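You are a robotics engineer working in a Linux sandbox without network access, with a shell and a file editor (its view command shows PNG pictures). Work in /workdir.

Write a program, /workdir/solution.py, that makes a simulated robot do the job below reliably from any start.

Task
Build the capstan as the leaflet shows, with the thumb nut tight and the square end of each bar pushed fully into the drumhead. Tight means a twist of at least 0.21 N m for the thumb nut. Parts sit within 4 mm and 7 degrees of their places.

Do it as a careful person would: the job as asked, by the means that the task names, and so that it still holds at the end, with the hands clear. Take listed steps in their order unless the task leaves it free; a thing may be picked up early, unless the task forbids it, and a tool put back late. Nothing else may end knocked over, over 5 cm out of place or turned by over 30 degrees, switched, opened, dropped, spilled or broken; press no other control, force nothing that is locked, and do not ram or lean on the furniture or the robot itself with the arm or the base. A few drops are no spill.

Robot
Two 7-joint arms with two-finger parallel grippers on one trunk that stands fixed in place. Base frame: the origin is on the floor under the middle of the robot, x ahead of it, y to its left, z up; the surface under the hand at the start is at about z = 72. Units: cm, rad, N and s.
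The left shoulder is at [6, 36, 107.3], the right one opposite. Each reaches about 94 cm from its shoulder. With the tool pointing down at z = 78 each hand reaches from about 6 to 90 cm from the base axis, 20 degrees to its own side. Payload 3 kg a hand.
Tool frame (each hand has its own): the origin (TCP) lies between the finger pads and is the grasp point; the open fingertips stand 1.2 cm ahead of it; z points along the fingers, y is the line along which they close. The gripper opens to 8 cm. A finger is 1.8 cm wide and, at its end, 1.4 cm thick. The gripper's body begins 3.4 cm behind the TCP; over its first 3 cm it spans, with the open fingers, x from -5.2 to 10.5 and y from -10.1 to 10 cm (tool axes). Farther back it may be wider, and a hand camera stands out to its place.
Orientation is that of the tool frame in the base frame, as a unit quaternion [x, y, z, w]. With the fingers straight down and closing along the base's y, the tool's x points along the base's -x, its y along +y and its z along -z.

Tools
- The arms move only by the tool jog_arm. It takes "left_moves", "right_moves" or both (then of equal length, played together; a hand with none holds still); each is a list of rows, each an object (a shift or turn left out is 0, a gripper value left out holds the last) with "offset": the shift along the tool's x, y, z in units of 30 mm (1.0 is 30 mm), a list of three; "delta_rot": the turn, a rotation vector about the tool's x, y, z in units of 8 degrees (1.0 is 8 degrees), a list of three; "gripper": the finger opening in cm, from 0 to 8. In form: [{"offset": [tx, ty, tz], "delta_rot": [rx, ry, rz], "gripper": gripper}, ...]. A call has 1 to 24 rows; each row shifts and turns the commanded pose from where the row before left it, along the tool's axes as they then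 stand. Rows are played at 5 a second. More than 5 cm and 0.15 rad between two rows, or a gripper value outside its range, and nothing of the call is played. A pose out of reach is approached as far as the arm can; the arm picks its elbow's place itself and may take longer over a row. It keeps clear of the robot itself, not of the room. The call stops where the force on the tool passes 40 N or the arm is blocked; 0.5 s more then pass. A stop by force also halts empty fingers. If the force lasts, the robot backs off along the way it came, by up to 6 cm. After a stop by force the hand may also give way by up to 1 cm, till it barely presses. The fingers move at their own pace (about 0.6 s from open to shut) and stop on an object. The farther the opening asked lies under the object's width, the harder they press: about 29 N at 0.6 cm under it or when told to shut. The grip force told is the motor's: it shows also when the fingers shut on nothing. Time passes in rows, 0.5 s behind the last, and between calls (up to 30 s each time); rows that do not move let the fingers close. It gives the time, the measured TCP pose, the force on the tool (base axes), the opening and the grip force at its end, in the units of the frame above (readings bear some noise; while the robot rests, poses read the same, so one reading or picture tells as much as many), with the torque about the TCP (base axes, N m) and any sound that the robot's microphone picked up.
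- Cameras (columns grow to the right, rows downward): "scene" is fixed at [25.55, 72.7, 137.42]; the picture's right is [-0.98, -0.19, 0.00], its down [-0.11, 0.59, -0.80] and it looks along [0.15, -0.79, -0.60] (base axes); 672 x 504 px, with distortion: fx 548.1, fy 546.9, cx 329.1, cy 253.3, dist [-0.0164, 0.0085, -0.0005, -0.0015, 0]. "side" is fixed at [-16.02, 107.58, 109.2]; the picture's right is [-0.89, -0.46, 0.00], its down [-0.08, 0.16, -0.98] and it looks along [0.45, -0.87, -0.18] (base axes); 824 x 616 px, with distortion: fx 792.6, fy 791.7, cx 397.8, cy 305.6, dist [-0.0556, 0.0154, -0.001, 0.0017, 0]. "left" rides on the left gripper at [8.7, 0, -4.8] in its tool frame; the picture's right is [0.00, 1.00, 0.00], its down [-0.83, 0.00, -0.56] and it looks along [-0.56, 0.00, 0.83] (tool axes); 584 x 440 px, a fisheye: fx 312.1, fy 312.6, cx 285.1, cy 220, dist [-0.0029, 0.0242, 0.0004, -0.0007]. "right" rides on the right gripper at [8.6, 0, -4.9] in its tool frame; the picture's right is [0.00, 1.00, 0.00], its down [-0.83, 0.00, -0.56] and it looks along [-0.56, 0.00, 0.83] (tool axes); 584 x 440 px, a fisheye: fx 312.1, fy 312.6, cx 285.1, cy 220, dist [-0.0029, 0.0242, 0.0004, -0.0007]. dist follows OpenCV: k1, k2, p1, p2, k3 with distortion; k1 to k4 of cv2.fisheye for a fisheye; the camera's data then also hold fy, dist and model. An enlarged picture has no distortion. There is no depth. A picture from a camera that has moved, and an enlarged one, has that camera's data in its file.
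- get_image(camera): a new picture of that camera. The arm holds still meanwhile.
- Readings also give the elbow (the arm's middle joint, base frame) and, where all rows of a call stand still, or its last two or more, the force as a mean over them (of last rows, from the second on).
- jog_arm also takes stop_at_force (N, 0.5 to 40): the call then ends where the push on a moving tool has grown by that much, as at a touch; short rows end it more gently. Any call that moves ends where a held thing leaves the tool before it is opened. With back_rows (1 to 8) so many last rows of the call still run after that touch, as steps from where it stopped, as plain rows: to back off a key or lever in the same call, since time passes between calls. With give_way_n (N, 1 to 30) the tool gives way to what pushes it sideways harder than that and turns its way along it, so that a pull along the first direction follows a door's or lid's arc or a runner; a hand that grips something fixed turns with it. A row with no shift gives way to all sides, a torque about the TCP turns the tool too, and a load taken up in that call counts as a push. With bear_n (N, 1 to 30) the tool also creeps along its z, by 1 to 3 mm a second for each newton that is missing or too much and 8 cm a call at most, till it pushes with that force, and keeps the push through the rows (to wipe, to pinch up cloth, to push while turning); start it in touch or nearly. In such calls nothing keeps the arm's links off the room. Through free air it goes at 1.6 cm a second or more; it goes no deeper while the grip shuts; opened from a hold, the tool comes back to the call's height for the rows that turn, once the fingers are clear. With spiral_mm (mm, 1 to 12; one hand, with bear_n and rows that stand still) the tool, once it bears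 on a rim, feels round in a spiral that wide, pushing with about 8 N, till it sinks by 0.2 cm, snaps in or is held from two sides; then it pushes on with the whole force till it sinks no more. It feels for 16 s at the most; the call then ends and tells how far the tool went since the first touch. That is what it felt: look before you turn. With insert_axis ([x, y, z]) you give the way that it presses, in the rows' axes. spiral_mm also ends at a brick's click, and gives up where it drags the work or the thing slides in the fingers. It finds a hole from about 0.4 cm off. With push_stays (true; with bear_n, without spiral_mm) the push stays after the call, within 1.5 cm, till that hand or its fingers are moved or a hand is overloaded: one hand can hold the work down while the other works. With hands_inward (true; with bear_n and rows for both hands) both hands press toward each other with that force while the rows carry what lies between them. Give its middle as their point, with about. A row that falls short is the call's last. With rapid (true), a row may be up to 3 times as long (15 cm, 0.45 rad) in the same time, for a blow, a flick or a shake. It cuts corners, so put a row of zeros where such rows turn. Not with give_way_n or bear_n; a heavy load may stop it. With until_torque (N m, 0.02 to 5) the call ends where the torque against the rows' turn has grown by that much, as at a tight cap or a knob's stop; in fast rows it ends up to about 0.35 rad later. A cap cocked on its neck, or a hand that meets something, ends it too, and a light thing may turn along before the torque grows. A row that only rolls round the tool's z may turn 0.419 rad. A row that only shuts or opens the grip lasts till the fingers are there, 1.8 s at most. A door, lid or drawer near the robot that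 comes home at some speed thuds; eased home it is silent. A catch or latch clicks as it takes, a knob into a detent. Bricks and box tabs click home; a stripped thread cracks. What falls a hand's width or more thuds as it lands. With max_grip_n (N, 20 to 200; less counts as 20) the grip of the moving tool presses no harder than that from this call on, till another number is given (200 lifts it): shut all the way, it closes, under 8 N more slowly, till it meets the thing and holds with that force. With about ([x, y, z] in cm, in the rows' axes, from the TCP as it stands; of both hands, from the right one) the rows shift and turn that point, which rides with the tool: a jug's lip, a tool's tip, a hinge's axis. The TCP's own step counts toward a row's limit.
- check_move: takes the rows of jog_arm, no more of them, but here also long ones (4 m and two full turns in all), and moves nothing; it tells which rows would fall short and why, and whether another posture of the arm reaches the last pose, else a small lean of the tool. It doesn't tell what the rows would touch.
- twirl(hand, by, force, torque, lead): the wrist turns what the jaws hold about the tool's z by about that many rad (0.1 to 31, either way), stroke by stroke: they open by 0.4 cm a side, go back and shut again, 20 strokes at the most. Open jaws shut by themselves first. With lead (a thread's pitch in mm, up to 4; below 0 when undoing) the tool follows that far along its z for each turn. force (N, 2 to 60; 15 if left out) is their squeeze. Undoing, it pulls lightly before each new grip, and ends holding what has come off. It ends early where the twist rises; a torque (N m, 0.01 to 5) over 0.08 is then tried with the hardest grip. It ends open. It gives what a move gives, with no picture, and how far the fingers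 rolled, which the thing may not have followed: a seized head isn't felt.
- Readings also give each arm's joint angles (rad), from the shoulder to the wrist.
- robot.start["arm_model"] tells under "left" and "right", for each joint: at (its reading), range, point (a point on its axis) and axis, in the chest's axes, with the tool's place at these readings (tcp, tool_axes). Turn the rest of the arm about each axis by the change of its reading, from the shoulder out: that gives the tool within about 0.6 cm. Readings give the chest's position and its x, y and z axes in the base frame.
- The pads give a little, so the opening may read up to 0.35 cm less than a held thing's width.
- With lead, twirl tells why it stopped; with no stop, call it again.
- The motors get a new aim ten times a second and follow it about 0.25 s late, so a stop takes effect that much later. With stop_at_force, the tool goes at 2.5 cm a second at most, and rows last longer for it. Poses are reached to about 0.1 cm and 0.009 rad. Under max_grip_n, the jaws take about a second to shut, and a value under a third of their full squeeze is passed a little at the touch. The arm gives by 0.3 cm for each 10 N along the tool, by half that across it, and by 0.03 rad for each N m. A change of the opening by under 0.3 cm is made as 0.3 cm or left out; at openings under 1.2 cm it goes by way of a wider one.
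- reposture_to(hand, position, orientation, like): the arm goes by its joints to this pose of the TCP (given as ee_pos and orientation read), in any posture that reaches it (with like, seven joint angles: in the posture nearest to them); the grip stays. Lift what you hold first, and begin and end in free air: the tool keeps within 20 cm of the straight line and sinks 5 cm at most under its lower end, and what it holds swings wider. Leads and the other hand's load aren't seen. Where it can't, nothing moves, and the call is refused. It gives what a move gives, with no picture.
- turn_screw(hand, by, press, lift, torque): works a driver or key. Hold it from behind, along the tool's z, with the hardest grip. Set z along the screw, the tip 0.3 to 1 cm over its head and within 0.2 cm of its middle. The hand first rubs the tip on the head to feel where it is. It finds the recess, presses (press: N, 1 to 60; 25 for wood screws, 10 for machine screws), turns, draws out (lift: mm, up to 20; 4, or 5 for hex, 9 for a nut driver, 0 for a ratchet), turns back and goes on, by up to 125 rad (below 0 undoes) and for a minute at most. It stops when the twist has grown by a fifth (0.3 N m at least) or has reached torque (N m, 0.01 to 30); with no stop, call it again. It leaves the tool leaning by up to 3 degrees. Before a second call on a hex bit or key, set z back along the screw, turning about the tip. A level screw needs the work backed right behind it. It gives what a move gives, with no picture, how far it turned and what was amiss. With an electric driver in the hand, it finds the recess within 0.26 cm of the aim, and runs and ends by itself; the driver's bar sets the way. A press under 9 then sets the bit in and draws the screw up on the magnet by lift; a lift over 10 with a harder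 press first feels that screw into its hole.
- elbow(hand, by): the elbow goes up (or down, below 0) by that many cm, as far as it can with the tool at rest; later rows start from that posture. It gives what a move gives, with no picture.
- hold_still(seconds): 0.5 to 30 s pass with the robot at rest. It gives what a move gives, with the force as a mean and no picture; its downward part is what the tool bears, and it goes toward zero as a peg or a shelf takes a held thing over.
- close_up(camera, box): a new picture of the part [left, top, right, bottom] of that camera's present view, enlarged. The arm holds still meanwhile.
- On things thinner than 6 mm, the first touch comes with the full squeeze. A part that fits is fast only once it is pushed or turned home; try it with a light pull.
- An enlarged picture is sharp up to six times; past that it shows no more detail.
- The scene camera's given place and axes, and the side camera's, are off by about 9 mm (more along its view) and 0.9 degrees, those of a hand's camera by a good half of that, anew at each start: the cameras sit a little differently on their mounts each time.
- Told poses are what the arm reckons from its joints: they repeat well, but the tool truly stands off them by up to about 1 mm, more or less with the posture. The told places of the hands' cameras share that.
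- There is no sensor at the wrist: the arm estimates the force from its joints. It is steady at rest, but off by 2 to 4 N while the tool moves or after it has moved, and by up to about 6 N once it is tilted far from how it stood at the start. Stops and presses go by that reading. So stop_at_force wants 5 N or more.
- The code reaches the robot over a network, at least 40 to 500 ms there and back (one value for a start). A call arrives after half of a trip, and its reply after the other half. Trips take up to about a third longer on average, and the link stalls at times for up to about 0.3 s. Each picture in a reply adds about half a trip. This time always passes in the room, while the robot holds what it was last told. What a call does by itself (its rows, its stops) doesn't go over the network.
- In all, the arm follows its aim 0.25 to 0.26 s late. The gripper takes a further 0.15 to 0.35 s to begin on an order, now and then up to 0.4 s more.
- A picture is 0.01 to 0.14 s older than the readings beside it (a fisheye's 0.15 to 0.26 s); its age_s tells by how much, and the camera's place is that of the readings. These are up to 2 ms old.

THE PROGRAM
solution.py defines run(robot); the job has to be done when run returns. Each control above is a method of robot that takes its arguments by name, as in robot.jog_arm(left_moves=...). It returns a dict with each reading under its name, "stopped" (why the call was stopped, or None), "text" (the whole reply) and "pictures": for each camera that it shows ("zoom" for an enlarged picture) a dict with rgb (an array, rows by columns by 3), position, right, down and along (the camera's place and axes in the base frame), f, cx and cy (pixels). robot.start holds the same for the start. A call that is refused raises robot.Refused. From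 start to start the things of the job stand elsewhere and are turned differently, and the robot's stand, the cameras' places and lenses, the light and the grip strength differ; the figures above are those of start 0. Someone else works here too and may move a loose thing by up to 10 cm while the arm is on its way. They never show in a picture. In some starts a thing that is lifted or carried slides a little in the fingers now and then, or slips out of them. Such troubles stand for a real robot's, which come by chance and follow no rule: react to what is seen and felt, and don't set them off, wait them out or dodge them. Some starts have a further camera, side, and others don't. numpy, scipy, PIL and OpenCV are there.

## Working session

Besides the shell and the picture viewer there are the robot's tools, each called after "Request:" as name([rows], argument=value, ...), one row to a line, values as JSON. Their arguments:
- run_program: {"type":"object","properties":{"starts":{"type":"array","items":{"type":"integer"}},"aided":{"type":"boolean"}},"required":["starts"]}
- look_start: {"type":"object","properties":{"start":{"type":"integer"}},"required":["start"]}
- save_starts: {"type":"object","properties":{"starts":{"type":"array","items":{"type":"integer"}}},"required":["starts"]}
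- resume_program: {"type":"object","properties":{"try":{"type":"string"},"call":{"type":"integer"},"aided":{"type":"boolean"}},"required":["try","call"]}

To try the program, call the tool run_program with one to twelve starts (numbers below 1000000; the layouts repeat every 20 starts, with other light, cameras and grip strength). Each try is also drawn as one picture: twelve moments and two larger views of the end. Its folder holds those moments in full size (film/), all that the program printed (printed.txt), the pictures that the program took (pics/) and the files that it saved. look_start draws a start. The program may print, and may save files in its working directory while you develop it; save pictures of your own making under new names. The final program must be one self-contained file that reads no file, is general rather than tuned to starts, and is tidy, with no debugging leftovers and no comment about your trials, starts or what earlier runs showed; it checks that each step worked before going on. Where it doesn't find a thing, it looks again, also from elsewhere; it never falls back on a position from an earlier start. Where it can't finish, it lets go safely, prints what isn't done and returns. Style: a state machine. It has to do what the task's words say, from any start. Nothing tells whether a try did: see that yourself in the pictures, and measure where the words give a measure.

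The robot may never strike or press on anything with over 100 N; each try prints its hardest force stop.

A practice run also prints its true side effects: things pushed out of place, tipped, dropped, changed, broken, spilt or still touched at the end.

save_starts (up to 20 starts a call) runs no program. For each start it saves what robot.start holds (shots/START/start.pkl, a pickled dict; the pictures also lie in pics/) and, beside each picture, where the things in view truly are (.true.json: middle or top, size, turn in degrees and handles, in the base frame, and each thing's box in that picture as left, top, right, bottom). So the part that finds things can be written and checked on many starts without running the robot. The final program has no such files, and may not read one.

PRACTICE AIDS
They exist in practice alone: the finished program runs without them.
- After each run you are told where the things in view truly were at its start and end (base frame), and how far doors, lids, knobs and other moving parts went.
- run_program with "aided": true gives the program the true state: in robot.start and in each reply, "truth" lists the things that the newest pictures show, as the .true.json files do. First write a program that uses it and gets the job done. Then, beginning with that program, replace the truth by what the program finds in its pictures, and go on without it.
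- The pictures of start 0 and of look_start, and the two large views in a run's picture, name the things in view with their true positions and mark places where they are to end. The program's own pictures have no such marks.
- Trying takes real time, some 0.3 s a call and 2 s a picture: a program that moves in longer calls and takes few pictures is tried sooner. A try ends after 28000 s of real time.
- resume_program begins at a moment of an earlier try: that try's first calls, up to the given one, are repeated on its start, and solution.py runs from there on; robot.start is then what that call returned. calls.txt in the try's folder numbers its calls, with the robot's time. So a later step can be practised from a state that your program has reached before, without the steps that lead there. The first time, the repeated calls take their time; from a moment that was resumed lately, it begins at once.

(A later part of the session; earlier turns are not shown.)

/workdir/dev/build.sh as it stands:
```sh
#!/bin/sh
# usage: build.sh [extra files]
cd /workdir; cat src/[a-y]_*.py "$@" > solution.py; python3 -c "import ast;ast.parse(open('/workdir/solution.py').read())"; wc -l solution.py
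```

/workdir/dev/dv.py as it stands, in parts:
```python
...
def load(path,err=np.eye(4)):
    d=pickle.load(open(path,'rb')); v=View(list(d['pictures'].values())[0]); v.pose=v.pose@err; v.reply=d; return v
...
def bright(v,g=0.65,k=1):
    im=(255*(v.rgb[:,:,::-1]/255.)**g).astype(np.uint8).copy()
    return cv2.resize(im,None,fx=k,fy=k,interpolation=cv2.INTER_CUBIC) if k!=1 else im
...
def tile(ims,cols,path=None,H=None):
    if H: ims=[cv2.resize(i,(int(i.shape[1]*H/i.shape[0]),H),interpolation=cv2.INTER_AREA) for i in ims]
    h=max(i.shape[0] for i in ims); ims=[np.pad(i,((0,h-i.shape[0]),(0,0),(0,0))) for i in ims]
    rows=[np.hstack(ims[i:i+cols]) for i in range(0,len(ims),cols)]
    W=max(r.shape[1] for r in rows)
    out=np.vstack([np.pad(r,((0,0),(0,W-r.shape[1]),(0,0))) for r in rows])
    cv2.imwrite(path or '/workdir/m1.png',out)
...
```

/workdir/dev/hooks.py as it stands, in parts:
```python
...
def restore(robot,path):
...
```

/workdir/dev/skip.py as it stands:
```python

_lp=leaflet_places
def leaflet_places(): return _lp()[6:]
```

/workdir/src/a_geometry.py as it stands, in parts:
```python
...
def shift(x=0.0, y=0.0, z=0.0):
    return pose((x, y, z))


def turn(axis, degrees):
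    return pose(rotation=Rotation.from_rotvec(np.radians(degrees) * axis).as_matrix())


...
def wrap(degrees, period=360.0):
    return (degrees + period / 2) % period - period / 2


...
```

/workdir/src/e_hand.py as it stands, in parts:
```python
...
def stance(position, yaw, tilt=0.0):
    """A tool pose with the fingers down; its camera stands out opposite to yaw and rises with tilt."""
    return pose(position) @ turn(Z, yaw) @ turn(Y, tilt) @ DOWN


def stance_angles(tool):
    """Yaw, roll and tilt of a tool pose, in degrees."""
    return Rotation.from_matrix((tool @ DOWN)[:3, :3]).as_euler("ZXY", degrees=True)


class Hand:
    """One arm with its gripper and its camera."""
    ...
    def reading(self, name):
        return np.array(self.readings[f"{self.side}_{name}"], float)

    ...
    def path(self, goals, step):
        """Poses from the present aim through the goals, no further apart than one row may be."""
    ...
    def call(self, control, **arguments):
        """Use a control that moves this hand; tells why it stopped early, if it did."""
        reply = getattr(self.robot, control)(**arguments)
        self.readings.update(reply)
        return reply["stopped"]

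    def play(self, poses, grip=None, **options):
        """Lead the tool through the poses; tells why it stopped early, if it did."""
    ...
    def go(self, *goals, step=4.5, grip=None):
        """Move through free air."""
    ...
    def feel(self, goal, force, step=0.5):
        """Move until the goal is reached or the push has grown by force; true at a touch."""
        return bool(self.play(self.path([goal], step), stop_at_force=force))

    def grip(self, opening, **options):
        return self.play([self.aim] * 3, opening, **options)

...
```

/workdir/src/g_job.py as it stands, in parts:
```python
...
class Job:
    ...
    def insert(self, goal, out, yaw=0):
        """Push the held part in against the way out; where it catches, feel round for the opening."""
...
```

```bash
cd /workdir && cat runs/018_start0/printed.txt | sed 's/{.*}//; s/j\[.*\]//' | cut -c1-200 | head -60
```

```text
   TRUTH [('nut', [48.9, 0.1, 85.6], -60.0, 0), ('rel', [48.9, 0.1, 78.7], -90.0, 0)] grip 28.8
    t125.0 l twirl 0  p[48.85 -0.   85.92] a[172.   -0.2  -0.6] F[-0.  2. -2.] M[-0.18  0.01 -0.07] w4.18  
      TEXT fingers rolled: 2.496 | strokes: 2
   TRUTH [('nut', [48.9, 0.1, 85.4], 157.0, 0), ('rel', [48.9, 0.1, 78.7], -90.0, 0)] grip 0.1
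    t143.0 l twirl 0  p[48.85  0.14 85.87] a[150.1  -0.5  -0.8] F[-1.  2. -1.] M[-0.23 -0.07  0.03] w4.18  
      TEXT fingers rolled: 2.496 | strokes: 2
   TRUTH [('nut', [48.9, 0.1, 85.4], 15.0, 0), ('rel', [48.9, 0.1, 78.7], -90.0, 0)] grip 0.1
    t161.5 l twirl 0  p[48.87  0.12 85.84] a[128.   -0.4  -1.1] F[-0.  1. -3.] M[-0.08  0.   -0.06] w4.18  
      TEXT fingers rolled: 2.496 | strokes: 2
   TRUTH [('nut', [48.9, 0.1, 85.3], -128.0, 0), ('rel', [48.9, 0.1, 78.7], -90.0, 0)] grip 0.1
    t179.2 l twirl 0  p[48.87  0.1  85.84] a[106.3  -0.1  -1.1] F[-1.  1. -3.] M[-0.05 -0.11 -0.04] w4.18  
      TEXT fingers rolled: 2.496 | strokes: 2
   TRUTH [('nut', [48.9, 0.1, 85.3], 91.0, 0), ('rel', [48.9, 0.1, 78.7], -90.0, 0)] grip 0.0
    t203.9 l twirl 0  p[48.9   0.13 85.79] a[143.3  -0.8  -0.8] F[-2. -0. -2.] M[ 0.08 -0.13 -0.08] w4.18  
      TEXT fingers rolled: 2.496 | strokes: 3
   TRUTH [('nut', [48.9, 0.1, 85.2], -51.0, 0), ('rel', [48.9, 0.1, 78.7], -90.0, 0)] grip 0.0
    t221.1 l twirl 0  p[48.85  0.18 85.76] a[121.1  -0.7  -1.2] F[-3. -1. -2.] M[ 0.04 -0.39 -0.03] w4.18  
      TEXT fingers rolled: 2.496 | strokes: 2
   TRUTH [('nut', [48.9, 0.2, 85.2], 165.0, 0), ('rel', [48.9, 0.2, 78.7], -90.0, 0)] grip 0.0
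    t238.8 l twirl 0  p[48.86  0.15 85.74] a[99.1 -0.5 -1.2] F[-3.  3. -3.] M[-0.33 -0.35 -0.05] w4.18  
      TEXT fingers rolled: 2.496 | strokes: 2
   TRUTH [('nut', [48.9, 0.2, 85.1], 23.0, 0), ('rel', [48.9, 0.2, 78.7], -90.0, 0)] grip 0.0
    t264.0 l twirl 0  p[48.85  0.15 85.64] a[136.2  -1.1  -0.8] F[ 0. -0. -3.] M[ 0.07  0.05 -0.06] w4.18  
      TEXT fingers rolled: 2.496 | strokes: 3
   TRUTH [('nut', [48.9, 0.2, 85.1], -118.0, 0), ('rel', [48.9, 0.2, 78.7], -90.0, 0)] grip 0.0
    t280.6 l twirl 0  p[48.84  0.17 85.6 ] a[114.1  -0.9  -1.5] F[-1.  1.  0.] M[-0.26 -0.31  0.  ] w4.18  
      TEXT fingers rolled: 2.496 | strokes: 2
   TRUTH [('nut', [48.9, 0.2, 85.0], 98.0, 0), ('rel', [48.9, 0.2, 78.7], -90.0, 0)] grip 0.1
    t305.2 l twirl 0  p[48.81  0.17 85.6 ] a[151.1  -1.6  -0.7] F[-2.  1. -1.] M[-0.1  -0.28  0.05] w4.18  
      TEXT fingers rolled: 2.496 | strokes: 3
   TRUTH [('nut', [48.9, 0.2, 85.0], -44.0, 0), ('rel', [48.9, 0.2, 78.7], -90.0, 0)] grip 0.0
    t322.4 l twirl 0  p[48.85  0.16 85.55] a[129.1  -1.4  -1. ] F[-2.  2. -2.] M[-0.15 -0.27  0.  ] w4.18  
      TEXT fingers rolled: 2.496 | strokes: 2
   TRUTH [('nut', [48.9, 0.2, 85.0], 173.0, 0), ('rel', [48.9, 0.2, 78.7], -90.0, 0)] grip 0.1
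    t339.5 l twirl 0  p[48.83  0.21 85.56] a[107.   -1.   -1.3] F[-4.  2. -3.] M[-0.25 -0.32 -0.08] w4.18  
      TEXT fingers rolled: 2.496 | strokes: 2
   TRUTH [('nut', [48.9, 0.2, 84.9], 31.0, 0), ('rel', [48.9, 0.2, 78.7], -90.0, 0)] grip 0.1
    t364.1 l twirl 0  p[48.77  0.2  85.45] a[144.4  -1.7   0.1] F[-2.  2. -1.] M[ 0.   -0.3  -0.02] w4.18  
      TEXT fingers rolled: 2.496 | strokes: 3
   TRUTH [('nut', [48.9, 0.2, 84.9], -111.0, 0), ('rel', [48.9, 0.2, 78.7], -90.0, 0)] grip 0.0
    t380.9 l twirl 0  p[48.83  0.21 85.37] a[121.8  -1.5  -0.7] F[-1.  2. -2.] M[-0.22 -0.13 -0.13] w4.18  
      TEXT fingers rolled: 2.496 | strokes: 2
   TRUTH [('nut', [48.9, 0.2, 84.8], 106.0, 0), ('rel', [48.9, 0.2, 78.7], -90.0, 0)] grip 0.0
    t398.0 l twirl 0  p[48.83  0.15 85.37] a[99.9 -1.3 -1.3] F[-0.  0. -3.] M[-0.05  0.01 -0.01] w4.18  
      TEXT fingers rolled: 2.496 | strokes: 2
   TRUTH [('nut', [48.9, 0.2, 84.8], -36.0, 0), ('rel', [48.9, 0.2, 78.7], -90.0, 0)] grip 0.1
    t422.9 l twirl 0  p[48.87  0.16 85.36] a[137.1  -1.7  -0.2] F[-2.  1.  0.] M[-0.25 -0.16 -0.13] w4.18  
      TEXT fingers rolled: 2.496 | strokes: 3
   TRUTH [('nut', [48.9, 0.2, 84.7], -178.0, 0), ('rel', [48.9, 0.2, 78.7], -90.0, 0)] grip 0.0
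    t428.6 l jog_a 24  p[48.9   0.21 85.35] a[-81.6  -0.8   0.1] F[-1.  2. -2.] M[-0.12 -0.17 -0.03] w4.18  
    t433.3 l jog_a 20  p[48.8   0.18 85.38] a[-13.    0.2   0. ] F[ 0.  0. -2.] M[-0.09 -0.09 -0.1 ] w4.18  
    t434.7 l jog_a 2  p[48.85  0.18 85.38] a[-13.    0.1   0. ] F[ 0.  1. -1.] M[-0.21  0.04 -0.03] w2.66  
   TRUTH [('nut', [48.8, 0.2, 84.7], -178.0, 0), ('rel', [48.8, 0.2, 78.7], -90.0, 0)] grip 28.8
    t436.2 l jog_a 3  p[48.85  0.18 85.38] a[-15.2   0.1   0. ] F[-1.  2. -0.] M[-0.28 -0.05 -0.06] w2.66  
    t437.5 l jog_a 3  p[48.85  0.18 85.38] a[-17.9   0.1   0. ] F[-1.  2. -1.] M[-0.23 -0.09  0.  ] w2.66  
   TRUTH [('nut', [48.8, 0.2, 84.7], 177.0, 0), ('rel', [48.8, 0.2, 78.7], -90.0, 0)] grip 28.7
    t438.9 l jog_a 3  p[48.85  0.17 85.38] a[-20.3   0.1   0. ] F[-2.  2. -3.] M[-0.27 -0.2  -0.1 ] w2.66  
    t440.2 l jog_a 3  p[48.84  0.17 85.38] a[-23.    0.1   0. ] F[ 0.  3. -2.] M[-0.21 -0.04 -0.12] w2.66  
   TRUTH [('nut', [48.8, 0.2, 84.7], 172.0, 0), ('rel', [48.8, 0.2, 78.7], -90.0, 0)] grip 28.9
    t441.6 l jog_a 3  p[48.84  0.17 85.38] a[-25.5   0.1   0. ] F[-1.  1. -2.] M[-0.03 -0.14 -0.02] w2.66  
```

```bash
cd /workdir && cat > dev/x3.py <<'E'

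def run(robot):
    print(robot.start['text'][:1500])
    T=robot.get_image(camera='scene').get('truth',[])
    print([(t['name'],t['centre'],t['yaw'],t['tilt']) for t in T if t['centre'][2]>78])
E
dev/build.sh dev/hooks.py dev/skip.py dev/x3.py; python3 - <<'E'
import sys; sys.path.insert(0,'/workdir/dev')
from dv import *
fs=['runs/017_start0/film/02_115s.png','runs/017_start0/film/03_162s.png','runs/017_start0/film/04_167s.png']
tile([cv2.resize(cv2.imread(f)[150:330,260:500],None,fx=2.5,fy=2.5,interpolation=cv2.INTER_CUBIC) for f in fs],3)
print(cv2.imread(fs[0]).shape)
E
```

```text
1270 solution.py
(400, 640, 3)
```

Request:
resume_program(try="runs/017_start0", call=66, aided=true)

```text
start 0: the program ran to its end; ended at 172 s after 1 calls; force stops 0; side effects: none; picture: runs/019_start0/film.png
truly, at the start (base frame, cm): capstan whelp middle [55.5, 18.5, 75.8], turned -90.0 degrees; capstan whelp middle [55.5, 24.0, 75.8], turned -90.0 degrees; capstan whelp middle [49.5, 18.5, 75.8], turned -90.0 degrees; capstan whelp middle [49.5, 24.0, 75.8], turned -90.0 degrees; capstan whelp middle [43.5, 18.5, 75.8], turned -90.0 degrees; capstan whelp middle [43.5, 24.0, 75.8], turned -90.0 degrees; drumhead middle [31.8, 3.1, 74.5], turned 87.0 degrees; capstan bar middle [56.5, -24.0, 74.1], turned -90.0 degrees; capstan bar middle [52.3, -24.0, 74.1], turned -90.0 degrees; capstan bar middle [48.1, -24.0, 74.1], turned -90.0 degrees; capstan bar middle [43.9, -24.0, 74.1], turned -90.0 degrees; capstan bar middle [39.7, -24.0, 74.1], turned -90.0 degrees; capstan bar middle [35.5, -24.0, 74.1], turned -90.0 degrees; thumb nut middle [39.1, 31.1, 73.8], turned -21.0 degrees; capstan barrel middle [49.0, 0.0, 78.7], turned -90.0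 degrees; capstan leaflet middle [78.0, -4.0, 85.3], turned -81.0 degrees
truly, at the end (base frame, cm): capstan whelp middle [55.5, 18.5, 75.8], turned -90.0 degrees; capstan whelp middle [55.5, 24.0, 75.8], turned -90.0 degrees; capstan whelp middle [49.5, 18.5, 75.8], turned -90.0 degrees; capstan whelp middle [49.5, 24.0, 75.8], turned -90.0 degrees; capstan whelp middle [43.5, 18.5, 75.8], turned -90.0 degrees; capstan whelp middle [43.5, 24.0, 75.8], turned -90.0 degrees; drumhead middle [48.9, 0.1, 82.1], turned 90.0 degrees; capstan bar middle [56.5, -24.0, 74.1], turned -90.0 degrees; capstan bar middle [52.3, -24.0, 74.1], turned -90.0 degrees; capstan bar middle [48.1, -24.0, 74.1], turned -90.0 degrees; capstan bar middle [43.9, -24.0, 74.1], turned -90.0 degrees; capstan bar middle [39.7, -24.0, 74.1], turned -90.0 degrees; capstan bar middle [35.5, -24.0, 74.1], turned -90.0 degrees; thumb nut middle [48.9, 0.1, 85.2], turned 104.0 degrees; capstan barrel middle [48.9, 0.1, 78.7], turned -90.0 degrees; capstan board middle [46.0, 0.0, 72.9], turned -90.0 degrees
t: 172.0
left_ee_pos: [48.9, 0.09, 85.73]
left_orientation: [0.859, -0.511, -0.004, -0.01]
left_ft_force: [0.9, 0.5, -1.4]
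left_mean force: [0.74, 0.33, -1.17]
left_moment: [0.04, 0.0, 0.0]
left_grip_width: 4.18
left_gripper_force: 0.0
left_joint angles: [-0.279, 0.667, 0.997, 2.124, -0.822, 0.817, -2.971]
left_elbow: [30.1, 35.72, 129.41]
right_ee_pos: [36.02, -45.98, 101.92]
right_orientation: [0.002, 1.0, 0.002, -0.001]
right_ft_force: [-1.0, -0.1, 0.7]
right_mean force: [-0.91, 0.02, 0.59]
right_moment: [0.12, -0.04, -0.1]
right_grip_width: 8.01
right_gripper_force: 0.0
right_joint angles: [-0.77, -0.752, 0.457, 2.829, 0.36, 1.044, -0.611]
right_elbow: [-3.1, -22.1, 135.41]
chest position: [0.01, -0.01, 107.31]
chest axes: [[1.0, 0.0, 0.0], [0.0, 1.0, 0.0], [0.0, 0.0, 1.0]]
fingers rolled: 16.005
strokes: 6
[('drumhead', [48.9, 0.1, 82.1], 90.0, 0), ('thumb nut', [48.9, 0.1, 85.2], 104.0, 0), ('capstan barrel', [48.9, 0.1, 78.7], -90.0, 0)]
```

```bash
cd /workdir && cat > dev/x3.py <<'E'

def run(robot):
    print(' | '.join(l for l in robot.start['text'].split('\n') if not l.startswith(('right','chest'))))
    T=robot.get_image(camera='scene').get('truth',[])
    print([(t['name'],t['centre'],t['yaw'],t['tilt']) for t in T if t['centre'][2]>78])
E
dev/build.sh dev/hooks.py dev/skip.py dev/x3.py
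```

```text
1270 solution.py
```

Request:
resume_program(try="runs/014_start0", call=67, aided=true)

```text
start 0: the program ran to its end; ended at 164 s after 1 calls; force stops 0; side effects: none; picture: runs/020_start0/film.png
truly, at the start (base frame, cm): capstan whelp middle [55.5, 18.5, 75.8], turned -90.0 degrees; capstan whelp middle [55.5, 24.0, 75.8], turned -90.0 degrees; capstan whelp middle [49.5, 18.5, 75.8], turned -90.0 degrees; capstan whelp middle [49.5, 24.0, 75.8], turned -90.0 degrees; capstan whelp middle [43.5, 18.5, 75.8], turned -90.0 degrees; capstan whelp middle [43.5, 24.0, 75.8], turned -90.0 degrees; drumhead middle [31.8, 3.1, 74.5], turned 87.0 degrees; capstan bar middle [56.5, -24.0, 74.1], turned -90.0 degrees; capstan bar middle [52.3, -24.0, 74.1], turned -90.0 degrees; capstan bar middle [48.1, -24.0, 74.1], turned -90.0 degrees; capstan bar middle [43.9, -24.0, 74.1], turned -90.0 degrees; capstan bar middle [39.7, -24.0, 74.1], turned -90.0 degrees; capstan bar middle [35.5, -24.0, 74.1], turned -90.0 degrees; thumb nut middle [39.1, 31.1, 73.8], turned -21.0 degrees; capstan barrel middle [49.0, 0.0, 78.7], turned -90.0 degrees; capstan leaflet middle [78.0, -4.0, 85.3], turned -81.0 degrees
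truly, at the end (base frame, cm): capstan whelp middle [55.5, 18.5, 75.8], turned -90.0 degrees; capstan whelp middle [55.5, 24.0, 75.8], turned -90.0 degrees; capstan whelp middle [49.5, 18.5, 75.8], turned -90.0 degrees; capstan whelp middle [49.5, 24.0, 75.8], turned -90.0 degrees; capstan whelp middle [43.5, 18.5, 75.8], turned -90.0 degrees; capstan whelp middle [43.5, 24.0, 75.8], turned -90.0 degrees; drumhead middle [48.9, 0.0, 82.1], turned 90.0 degrees; capstan bar middle [56.5, -24.0, 74.1], turned -90.0 degrees; capstan bar middle [52.3, -24.0, 74.1], turned -90.0 degrees; capstan bar middle [48.1, -24.0, 74.1], turned -90.0 degrees; capstan bar middle [43.9, -24.0, 74.1], turned -90.0 degrees; capstan bar middle [39.7, -24.0, 74.1], turned -90.0 degrees; capstan bar middle [35.5, -24.0, 74.1], turned -90.0 degrees; thumb nut middle [48.9, -0.1, 84.7], turned 48.0 degrees; capstan barrel middle [48.9, 0.0, 78.7], turned -90.0 degrees; capstan board middle [46.0, 0.0, 72.9], turned -90.0 degrees
t: 164.1 | left_ee_pos: [48.9, 0.17, 86.81] | left_orientation: [0.676, 0.737, -0.004, -0.009] | left_ft_force: [-1.7, 0.3, -1.1] | left_mean force: [-1.61, 0.28, -0.89] | left_moment: [-0.07, -0.21, -0.04] | left_grip_width: 0.02 | left_gripper_force: 0.0 | left_joint angles: [0.012, 0.449, 0.681, 2.161, -0.435, 0.689, -0.492] | left_elbow: [25.4, 30.62, 133.01] | fingers rolled: 0.0 | strokes: 0 | stopped: the jaws are shut, and hold nothing
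[('drumhead', [48.9, 0.0, 82.1], 90.0, 0), ('thumb nut', [48.9, -0.1, 84.7], 48.0, 0), ('capstan barrel', [48.9, 0.0, 78.7], -90.0, 0)]
```

View /workdir/m1.png

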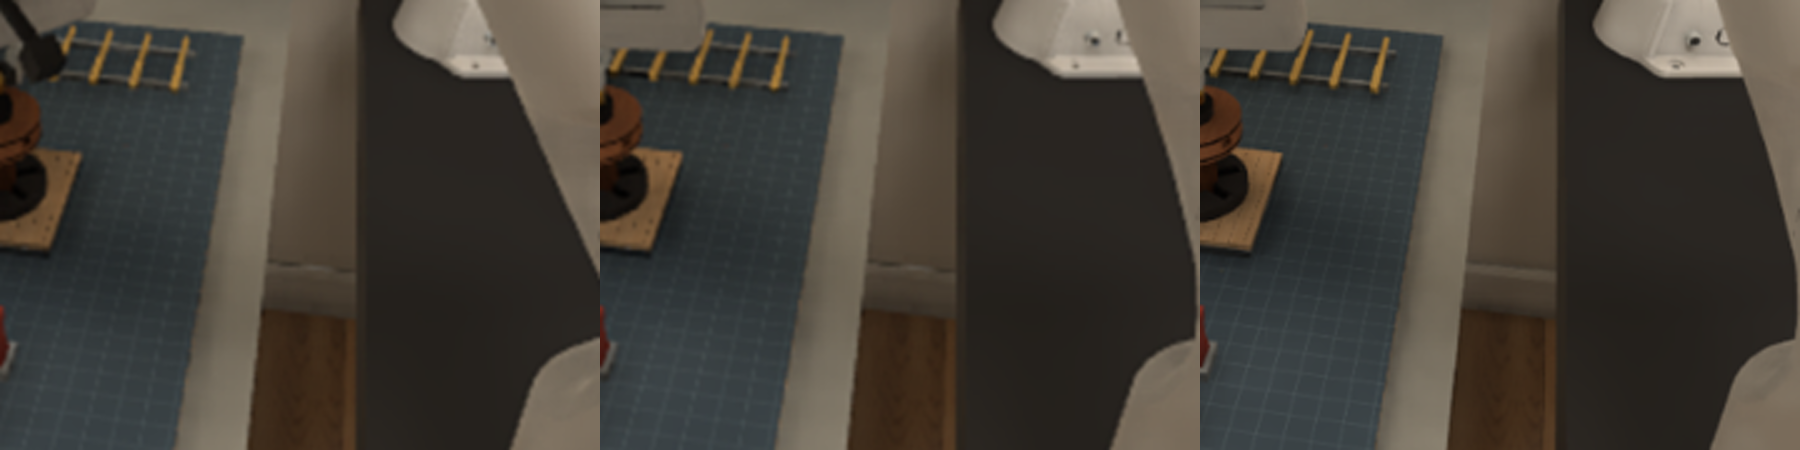

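```bash
cd /workdir && cat > dev/x3.py <<'E'

def run(robot):
    job=restore(robot,'/workdir/runs/014_start0/state_294.2.pkl'); L,R=job.hands
    def tr():
        T=robot.get_image(camera='scene').get('truth',[])
        T={t['name'][-3:]:t for t in T if t['centre'][2]>78 and t['name'][-3:] in('nut','rel')}
        print('   TRUTH',[(k,t['centre'],t['yaw'],t['tilt']) for k,t in T.items()],'grip',L.reading('gripper_force')); return T
    L.aim=L.pose; T=tr()
    if L.opening<1:
        y2=-20+wrap(T['nut']['yaw']+15+20,30); p=np.array([48.87,0.0,85.36])
        L.go(stance(p+3*Z,y2),grip=4.2); L.go(stance(p,y2),step=1); L.grip(0); tr()
        for k in range(14):
            L.play([L.aim,L.aim@turn(Z,2.5)]+[L.aim@turn(Z,2.5)]*2)
            if k%2: tr()
        L.feel(shift(z=1.5)@L.aim,6,0.1); tr()
        L.grip(4.2); tr()
    else:
        for k in range(4):
            s=L.call('twirl',hand='left',by=4,force=25,torque=0.28,lead=1.25); L.aim=L.pose; T=tr()
E
dev/build.sh dev/hooks.py dev/skip.py dev/x3.py
```

```text
1284 solution.py
```

Request:
resume_program(try="runs/014_start0", call=67, aided=true)

```text
start 0: the program ran to its end; ended at 193 s after 30 calls; force stops 1, the hardest at 51 N; side effects: none; picture: runs/021_start0/film.png
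truly, at the start (base frame, cm): capstan whelp middle [55.5, 18.5, 75.8], turned -90.0 degrees; capstan whelp middle [55.5, 24.0, 75.8], turned -90.0 degrees; capstan whelp middle [49.5, 18.5, 75.8], turned -90.0 degrees; capstan whelp middle [49.5, 24.0, 75.8], turned -90.0 degrees; capstan whelp middle [43.5, 18.5, 75.8], turned -90.0 degrees; capstan whelp middle [43.5, 24.0, 75.8], turned -90.0 degrees; drumhead middle [31.8, 3.1, 74.5], turned 87.0 degrees; capstan bar middle [56.5, -24.0, 74.1], turned -90.0 degrees; capstan bar middle [52.3, -24.0, 74.1], turned -90.0 degrees; capstan bar middle [48.1, -24.0, 74.1], turned -90.0 degrees; capstan bar middle [43.9, -24.0, 74.1], turned -90.0 degrees; capstan bar middle [39.7, -24.0, 74.1], turned -90.0 degrees; capstan bar middle [35.5, -24.0, 74.1], turned -90.0 degrees; thumb nut middle [39.1, 31.1, 73.8], turned -21.0 degrees; capstan barrel middle [49.0, 0.0, 78.7], turned -90.0 degrees; capstan leaflet middle [78.0, -4.0, 85.3], turned -81.0 degrees
truly, at the end (base frame, cm): capstan whelp middle [55.5, 18.5, 75.8], turned -90.0 degrees; capstan whelp middle [55.5, 24.0, 75.8], turned -90.0 degrees; capstan whelp middle [49.5, 18.5, 75.8], turned -90.0 degrees; capstan whelp middle [49.5, 24.0, 75.8], turned -90.0 degrees; capstan whelp middle [43.5, 18.5, 75.8], turned -90.0 degrees; capstan whelp middle [43.5, 24.0, 75.8], turned -90.0 degrees; drumhead middle [48.8, 0.0, 82.1], turned 90.0 degrees; capstan bar middle [56.5, -24.0, 74.1], turned -90.0 degrees; capstan bar middle [52.3, -24.0, 74.1], turned -90.0 degrees; capstan bar middle [48.1, -24.0, 74.1], turned -90.0 degrees; capstan bar middle [43.9, -24.0, 74.1], turned -90.0 degrees; capstan bar middle [39.7, -24.0, 74.1], turned -90.0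 degrees; capstan bar middle [35.5, -24.0, 74.1], turned -90.0 degrees; thumb nut middle [48.8, 0.0, 85.2], turned 14.0 degrees; capstan barrel middle [48.8, 0.0, 78.7], turned -90.0 degrees; capstan board middle [46.0, 0.0, 72.9], turned -90.0 degrees
25 29 125 -21 35 18] 
   TRUTH [('nut', [48.9, 0.0, 84.7], 38.0, 0), ('rel', [48.9, 0.0, 78.7], -90.0, 0)] grip 28.5
    t176.6 l jog_a 3  p[48.82  0.   85.34] a[-39.3   0.3   0.1] F[ 0.  2. -3.] M[-0.14 -0.09  0.04] w2.66 j[10 25 29 125 -21 35 15] 
    t177.8 l jog_a 3  p[48.81  0.   85.34] a[-41.9   0.3   0.1] F[ 0.  1. -2.] M[ 0.01  0.04 -0.01] w2.66 j[10 25 30 125 -21 36 13] 
   TRUTH [('nut', [48.9, 0.0, 84.7], 33.0, 0), ('rel', [48.9, 0.0, 78.7], -90.0, 0)] grip 29.0
    t179.2 l jog_a 3  p[48.8  -0.02 85.34] a[-44.4   0.3   0.1] F[ 1.  2. -2.] M[-0.24  0.08  0.07] w2.66 j[10 25 30 125 -22 36 11] 
    t180.6 l jog_a 3  p[48.8  -0.02 85.35] a[-46.8   0.1   0.3] F[-0.  2. -1.] M[-0.17 -0.17  0.01] w2.66 j[9 25 30 124 -22 36 8] 
   TRUTH [('nut', [48.9, 0.0, 84.7], 28.0, 0), ('rel', [48.9, 0.0, 78.7], -90.0, 0)] grip 28.9
    t182.1 l jog_a 3  p[48.8  -0.02 85.35] a[-49.    0.1   0.3] F[-0.  2. -1.] M[-0.13 -0.05 -0.03] w2.66 j[9 25 31 124 -22 36 6] 
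    t183.4 l jog_a 3  p[48.8  -0.01 85.35] a[-51.8   0.1   0.3] F[-1.  4. -3.] M[-0.18 -0.17  0.02] w2.66 j[8 25 31 124 -23 36 4] 
   TRUTH [('nut', [48.9, 0.0, 84.7], 23.0, 0), ('rel', [48.9, 0.0, 78.7], -90.0, 0)] grip 29.3
    t184.8 l jog_a 3  p[48.79 -0.02 85.35] a[-54.3   0.2   0.4] F[-1.  2. -3.] M[-0.19 -0.18 -0.02] w2.66 j[8 25 32 124 -23 36 2] 
    t186.1 l jog_a 3  p[48.79 -0.03 85.35] a[-56.6   0.2   0.4] F[-1.  1. -4.] M[-0.21 -0.17 -0.02] w2.66 j[8 25 32 124 -23 36 0] 
   TRUTH [('nut', [48.8, -0.1, 84.7], 18.0, 0), ('rel', [48.9, 0.0, 78.7], -90.0, 0)] grip 28.7
    t187.6 l jog_a 3  p[48.79 -0.02 85.34] a[-59.2   0.2   0.4] F[-2.  1. -2.] M[-0.22 -0.32 -0.14] w2.66 j[7 26 32 124 -24 36 -3] 
    t188.8 l jog_a 3  p[48.79 -0.01 85.34] a[-61.6   0.2   0.3] F[-2.  2. -2.] M[-0.14 -0.25 -0.07] w2.66 j[7 26 33 124 -24 36 -5] 
   TRUTH [('nut', [48.8, 0.0, 84.7], 13.0, 0), ('rel', [48.9, 0.0, 78.7], -90.0, 0)] grip 29.4
    t190.4 l jog_a 15 {'stop_at_force': 6} p[48.82  0.03 85.61] a[-61.6   0.2   0.3] F[-3.  5. -1.] M[-0.26 -0.18 -0.15] w2.66 j[6 25 33 124 -24 36 -5] stopped in row 4 (left hand): the force on the tool passed its limit at 51 N (the readings are from after the stop)
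   TRUTH [('nut', [48.8, 0.0, 85.2], 14.0, 0), ('rel', [48.8, 0.0, 78.7], -90.0, 0)] grip 29.4
    t192.5 l jog_a 2  p[48.82  0.03 85.61] a[-61.6   0.1   0.2] F[-1.  1. -3.] M[ 0.   -0.13 -0.05] w4.18 j[6 25 33 125 -24 36 -5] 
   TRUTH [('nut', [48.8, 0.0, 85.2], 14.0, 0), ('rel', [48.8, 0.0, 78.7], -90.0, 0)] grip 0.1
```

Request:
resume_program(try="runs/014_start0", call=64, aided=true)

```text
start 0: the program ran to its end; ended at 193 s after 9 calls; force stops 0; side effects: none; picture: runs/022_start0/film.png
truly, at the start (base frame, cm): capstan whelp middle [55.5, 18.5, 75.8], turned -90.0 degrees; capstan whelp middle [55.5, 24.0, 75.8], turned -90.0 degrees; capstan whelp middle [49.5, 18.5, 75.8], turned -90.0 degrees; capstan whelp middle [49.5, 24.0, 75.8], turned -90.0 degrees; capstan whelp middle [43.5, 18.5, 75.8], turned -90.0 degrees; capstan whelp middle [43.5, 24.0, 75.8], turned -90.0 degrees; drumhead middle [31.8, 3.1, 74.5], turned 87.0 degrees; capstan bar middle [56.5, -24.0, 74.1], turned -90.0 degrees; capstan bar middle [52.3, -24.0, 74.1], turned -90.0 degrees; capstan bar middle [48.1, -24.0, 74.1], turned -90.0 degrees; capstan bar middle [43.9, -24.0, 74.1], turned -90.0 degrees; capstan bar middle [39.7, -24.0, 74.1], turned -90.0 degrees; capstan bar middle [35.5, -24.0, 74.1], turned -90.0 degrees; thumb nut middle [39.1, 31.1, 73.8], turned -21.0 degrees; capstan barrel middle [49.0, 0.0, 78.7], turned -90.0 degrees; capstan leaflet middle [78.0, -4.0, 85.3], turned -81.0 degrees
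truly, at the end (base frame, cm): capstan whelp middle [55.5, 18.5, 75.8], turned -90.0 degrees; capstan whelp middle [55.5, 24.0, 75.8], turned -90.0 degrees; capstan whelp middle [49.5, 18.5, 75.8], turned -90.0 degrees; capstan whelp middle [49.5, 24.0, 75.8], turned -90.0 degrees; capstan whelp middle [43.5, 18.5, 75.8], turned -90.0 degrees; capstan whelp middle [43.5, 24.0, 75.8], turned -90.0 degrees; drumhead middle [48.6, 0.1, 82.1], turned 88.0 degrees; capstan bar middle [56.5, -24.0, 74.1], turned -90.0 degrees; capstan bar middle [52.3, -24.0, 74.1], turned -90.0 degrees; capstan bar middle [48.1, -24.0, 74.1], turned -90.0 degrees; capstan bar middle [43.9, -24.0, 74.1], turned -90.0 degrees; capstan bar middle [39.7, -24.0, 74.1], turned -90.0 degrees; capstan bar middle [35.5, -24.0, 74.1], turned -90.0 degrees; thumb nut middle [48.6, 0.1, 85.1], turned 108.0 degrees; capstan barrel middle [48.6, 0.1, 78.7], turned -92.0 degrees; capstan board middle [46.0, 0.0, 72.9], turned -90.0 degrees
   TRUTH [('nut', [48.8, 0.0, 85.7], -60.0, 1), ('rel', [49.0, 0.0, 78.7], -90.0, 0)] grip 28.8
    t134.2 l twirl 0 {'by': 4 'force': 25 'torque': 0.28 'lead': 1.25} p[48.59  0.09 86.04] a[-92.8  -0.7   0.1] F[-1.  1. -3.] M[-0.22 -0.12 -0.08] w4.18 j[-8 31 48 124 -35 41 -29] 
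      TEXT fingers rolled: 3.997 | strokes: 3
   TRUTH [('nut', [48.6, 0.1, 85.4], 71.0, 0), ('rel', [48.6, 0.1, 78.7], -92.0, 0)] grip 0.1
    t154.2 l twirl 0 {'by': 4 'force': 25 'torque': 0.28 'lead': 1.25} p[48.57  0.1  86.  ] a[-141.3   -1.1   -0.2] F[-1.  1. -1.] M[-0.01 -0.23 -0.03] w4.18 j[-10 32 50 123 -37 43 -76] 
      TEXT fingers rolled: 3.997 | strokes: 3
   TRUTH [('nut', [48.6, 0.1, 85.3], -157.0, 0), ('rel', [48.6, 0.1, 78.7], -92.0, 0)] grip 0.2
    t173.5 l twirl 0 {'by': 4 'force': 25 'torque': 0.28 'lead': 1.25} p[48.58  0.11 85.95] a[170.7  -0.8  -1.2] F[-2.  2. -2.] M[-0.12 -0.2   0.01] w4.18 j[-12 34 53 122 -40 44 -122] 
      TEXT fingers rolled: 3.997 | strokes: 3
   TRUTH [('nut', [48.6, 0.1, 85.2], -25.0, 0), ('rel', [48.6, 0.1, 78.7], -92.0, 0)] grip 0.1
    t192.3 l twirl 0 {'by': 4 'force': 25 'torque': 0.28 'lead': 1.25} p[48.56  0.13 85.92] a[123.   -0.2  -1.5] F[-2.  2. -2.] M[-0.05 -0.33 -0.03] w4.18 j[-15 37 56 122 -45 47 -167] 
      TEXT fingers rolled: 3.997 | strokes: 2
   TRUTH [('nut', [48.6, 0.1, 85.1], 108.0, 0), ('rel', [48.6, 0.1, 78.7], -92.0, 0)] grip 0.0
```

```bash
cd /workdir && cat runs/021_start0/printed.txt | sed 's/{.*}//; s/j\[.*\]//' | cut -c1-200 | head -14
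```

```text
   TRUTH [('nut', [48.9, -0.1, 84.7], 48.0, 0), ('rel', [48.9, 0.0, 78.7], -90.0, 0)] grip 0.0
    t166.8 l jog_a 9  p[48.79 -0.03 88.32] a[-26.8   0.2   0.1] F[-3.  3. -4.] M[-0.18 -0.33 -0.06] w4.16  
    t168.3 l jog_a 4  p[48.82  0.   85.33] a[-26.9   0.2   0.1] F[-2.  0. -4.] M[ 0.03 -0.36  0.05] w4.16  
    t169.7 l jog_a 2  p[48.83  0.01 85.34] a[-26.8   0.2   0.1] F[-2. -0. -4.] M[ 0.07 -0.34  0.04] w2.66  
   TRUTH [('nut', [48.9, 0.0, 84.7], 48.0, 0), ('rel', [48.9, 0.0, 78.7], -90.0, 0)] grip 29.3
    t171.2 l jog_a 3  p[48.83  0.02 85.34] a[-29.4   0.2   0.2] F[-1.  2. -2.] M[-0.09 -0.16  0.02] w2.66  
    t172.4 l jog_a 3  p[48.82  0.   85.34] a[-31.9   0.2   0.1] F[-1.  1. -2.] M[-0.13 -0.08 -0.01] w2.66  
   TRUTH [('nut', [48.9, 0.0, 84.7], 43.0, 0), ('rel', [48.9, 0.0, 78.7], -90.0, 0)] grip 29.1
    t173.9 l jog_a 3  p[48.81 -0.01 85.34] a[-34.1   0.3   0.1] F[-1.  2. -4.] M[-0.16 -0.21  0.02] w2.66  
    t175.1 l jog_a 3  p[48.81 -0.01 85.34] a[-36.8   0.3   0.1] F[ 0.  3. -5.] M[-0.24 -0.01  0.01] w2.66  
   TRUTH [('nut', [48.9, 0.0, 84.7], 38.0, 0), ('rel', [48.9, 0.0, 78.7], -90.0, 0)] grip 28.5
    t176.6 l jog_a 3  p[48.82  0.   85.34] a[-39.3   0.3   0.1] F[ 0.  2. -3.] M[-0.14 -0.09  0.04] w2.66  
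    t177.8 l jog_a 3  p[48.81  0.   85.34] a[-41.9   0.3   0.1] F[ 0.  1. -2.] M[ 0.01  0.04 -0.01] w2.66  
   TRUTH [('nut', [48.9, 0.0, 84.7], 33.0, 0), ('rel', [48.9, 0.0, 78.7], -90.0, 0)] grip 29.0
```

```bash
cd /workdir && grep -n " 453.7\| 453.8\| 453.9" runs/018_start0/calls.txt; cat > dev/x3.py <<'E'

def run(robot):
    job=restore(robot,'/workdir/runs/014_start0/state_294.2.pkl'); L,R=job.hands
    import builtins
    def tr():
        T=robot.get_image(camera='scene').get('truth',[])
        T={t['name'][-3:]:t for t in T if t['centre'][2]>78 and t['name'][-3:] in('nut','rel')}
        return T['nut']['yaw'],T['nut']['centre'][2],T['rel']['yaw']
    L.aim=L.pose
    Hand.call=_call
    L.play([L.aim@turn(Z,a) for a in range(0,41,8)])
    for k in range(30):
        L.play([L.aim,L.aim@turn(Z,3)]+[L.aim@turn(Z,3)]*2)
        print(round(stance_angles(L.pose)[0],1),L.reading('moment')[2],L.reading('ft_force')[2],L.opening,L.reading('gripper_force'),tr() if k%2 else '')
E
dev/build.sh dev/hooks.py dev/skip.py dev/x3.py
```

```text
122:122 453.7 s jog_arm
123:123 453.8 s get_image
1279 solution.py
```

Request:
resume_program(try="runs/018_start0", call=122, aided=true)

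```text
start 0: the program ran to its end; ended at 496 s after 46 calls; force stops 0; side effects: capstan nut is still touched; picture: runs/023_start0/film.png
truly, at the start (base frame, cm): capstan whelp middle [55.5, 18.5, 75.8], turned -90.0 degrees; capstan whelp middle [55.5, 24.0, 75.8], turned -90.0 degrees; capstan whelp middle [49.5, 18.5, 75.8], turned -90.0 degrees; capstan whelp middle [49.5, 24.0, 75.8], turned -90.0 degrees; capstan whelp middle [43.5, 18.5, 75.8], turned -90.0 degrees; capstan whelp middle [43.5, 24.0, 75.8], turned -90.0 degrees; drumhead middle [31.8, 3.1, 74.5], turned 87.0 degrees; capstan bar middle [56.5, -24.0, 74.1], turned -90.0 degrees; capstan bar middle [52.3, -24.0, 74.1], turned -90.0 degrees; capstan bar middle [48.1, -24.0, 74.1], turned -90.0 degrees; capstan bar middle [43.9, -24.0, 74.1], turned -90.0 degrees; capstan bar middle [39.7, -24.0, 74.1], turned -90.0 degrees; capstan bar middle [35.5, -24.0, 74.1], turned -90.0 degrees; thumb nut middle [39.1, 31.1, 73.8], turned -21.0 degrees; capstan barrel middle [49.0, 0.0, 78.7], turned -90.0 degrees; capstan leaflet middle [78.0, -4.0, 85.3], turned -81.0 degrees
truly, at the end (base frame, cm): capstan whelp middle [55.5, 18.5, 75.8], turned -90.0 degrees; capstan whelp middle [55.5, 24.0, 75.8], turned -90.0 degrees; capstan whelp middle [49.5, 18.5, 75.8], turned -90.0 degrees; capstan whelp middle [49.5, 24.0, 75.8], turned -90.0 degrees; capstan whelp middle [43.5, 18.5, 75.8], turned -90.0 degrees; capstan whelp middle [43.5, 24.0, 75.8], turned -90.0 degrees; drumhead middle [48.9, 0.2, 82.1], turned 89.0 degrees; capstan bar middle [56.5, -24.0, 74.1], turned -90.0 degrees; capstan bar middle [52.3, -24.0, 74.1], turned -90.0 degrees; capstan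 bar middle [48.1, -24.0, 74.1], turned -90.0 degrees; capstan bar middle [43.9, -24.0, 74.1], turned -90.0 degrees; capstan bar middle [39.7, -24.0, 74.1], turned -90.0 degrees; capstan bar middle [35.5, -24.0, 74.1], turned -90.0 degrees; thumb nut middle [48.9, 0.2, 84.7], turned 142.0 degrees; capstan barrel middle [48.9, 0.2, 78.7], turned -90.0 degrees; capstan board middle [46.0, 0.0, 72.9], turned -90.0 degrees
-90.8 0.18 -2.0 2.73 28.6 
-94.0 0.13 -0.7 2.75 29.5 (145.0, 84.7, -90.0)
-96.9 0.05 -2.8 2.75 29.2 
-99.7 0.04 -2.4 2.73 29.2 (144.0, 84.7, -90.0)
-102.8 0.02 -1.7 2.73 28.8 
-105.8 -0.01 -2.5 2.71 29.5 (144.0, 84.7, -90.0)
-109.0 0.06 -2.2 2.66 28.7 
-111.2 0.28 -2.7 2.66 28.7 (144.0, 84.7, -90.0)
-114.7 0.33 -2.5 2.68 29.3 
-117.5 0.35 -1.9 2.71 28.9 (144.0, 84.7, -90.0)
-120.5 0.33 -1.5 2.73 28.8 
-123.4 0.16 -1.4 2.73 28.7 (144.0, 84.7, -90.0)
-126.8 0.06 -3.3 2.75 28.8 
-129.4 0.2 -2.0 2.73 29.2 (144.0, 84.7, -90.0)
-132.7 0.03 -1.3 2.73 28.5 
-135.8 0.01 -2.8 2.71 29.1 (144.0, 84.7, -90.0)
-138.7 -0.08 -4.5 2.68 29.3 
-141.6 0.18 -1.7 2.66 29.2 (144.0, 84.7, -90.0)
-144.1 0.24 -0.2 2.66 29.5 
-147.6 0.29 -0.4 2.71 28.7 (143.0, 84.7, -90.0)
-150.5 0.13 -2.1 2.73 29.1 
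-153.8 0.04 -0.8 2.73 29.1 (143.0, 84.7, -90.0)
-156.8 0.01 -1.8 2.75 28.7 
-159.5 0.09 -0.9 2.73 29.3 (143.0, 84.7, -90.0)
-162.8 0.08 -2.9 2.73 28.9 
-165.6 0.05 -3.3 2.71 29.1 (143.0, 84.7, -90.0)
-168.9 -0.04 -2.0 2.68 28.4 
-171.4 0.04 -3.3 2.66 29.4 (143.0, 84.7, -90.0)
-174.3 0.18 -2.0 2.66 28.9 
-177.4 0.31 0.0 2.71 29.1 (142.0, 84.7, -90.0)
```

```bash
cd /workdir && ls runs/00[2-7]*/*.png | grep -i -E "leaf|lf|above|page" | head -20; ls runs/002_start0 runs/003_start0 | grep png | head -60 | tr '\n' ' '
```

```text
runs/002_start0/leaf_r2_right.png
runs/002_start0/leaf_r_right.png
runs/002_start0/leaf_rz_zoom.png
runs/002_start0/leaf_side_zoom.png
runs/003_start0/leaf0_zoom.png
runs/003_start0/leaf1_zoom.png
runs/003_start0/leaf2_zoom.png
runs/003_start0/leaf3_zoom.png
runs/003_start0/leaf_right.png
barrel1_right.png barrel1z_zoom.png barrel_side_zoom.png bars1_right.png film.png leaf_r2_right.png leaf_r_right.png leaf_rz_zoom.png leaf_side_zoom.png whelps1_left.png whelps_side_zoom.png barrel2_right.png barrel2z_zoom.png barrel_side_zoom.png bars_right.png bars_side_zoom.png barsz_zoom.png drum_right.png drum_side_zoom.png drumz_zoom.png film.png l0.png l1.png l2.png l3.png leaf0_zoom.png leaf1_zoom.png leaf2_zoom.png leaf3_zoom.png leaf_right.png nut_left.png nut_side_zoom.png nutz_zoom.png top_right.png topz_zoom.png w1_left.png w2_left.png w2z_zoom.png 
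```

```bash
cd /workdir && python3 - <<'E'
import sys; sys.path.insert(0,'dev')
from dv import *
tile([bright(load(f'runs/003_start0/leaf{i}.pkl')) for i in range(4)],2,H=500)
E
```

```text
(no output)
```

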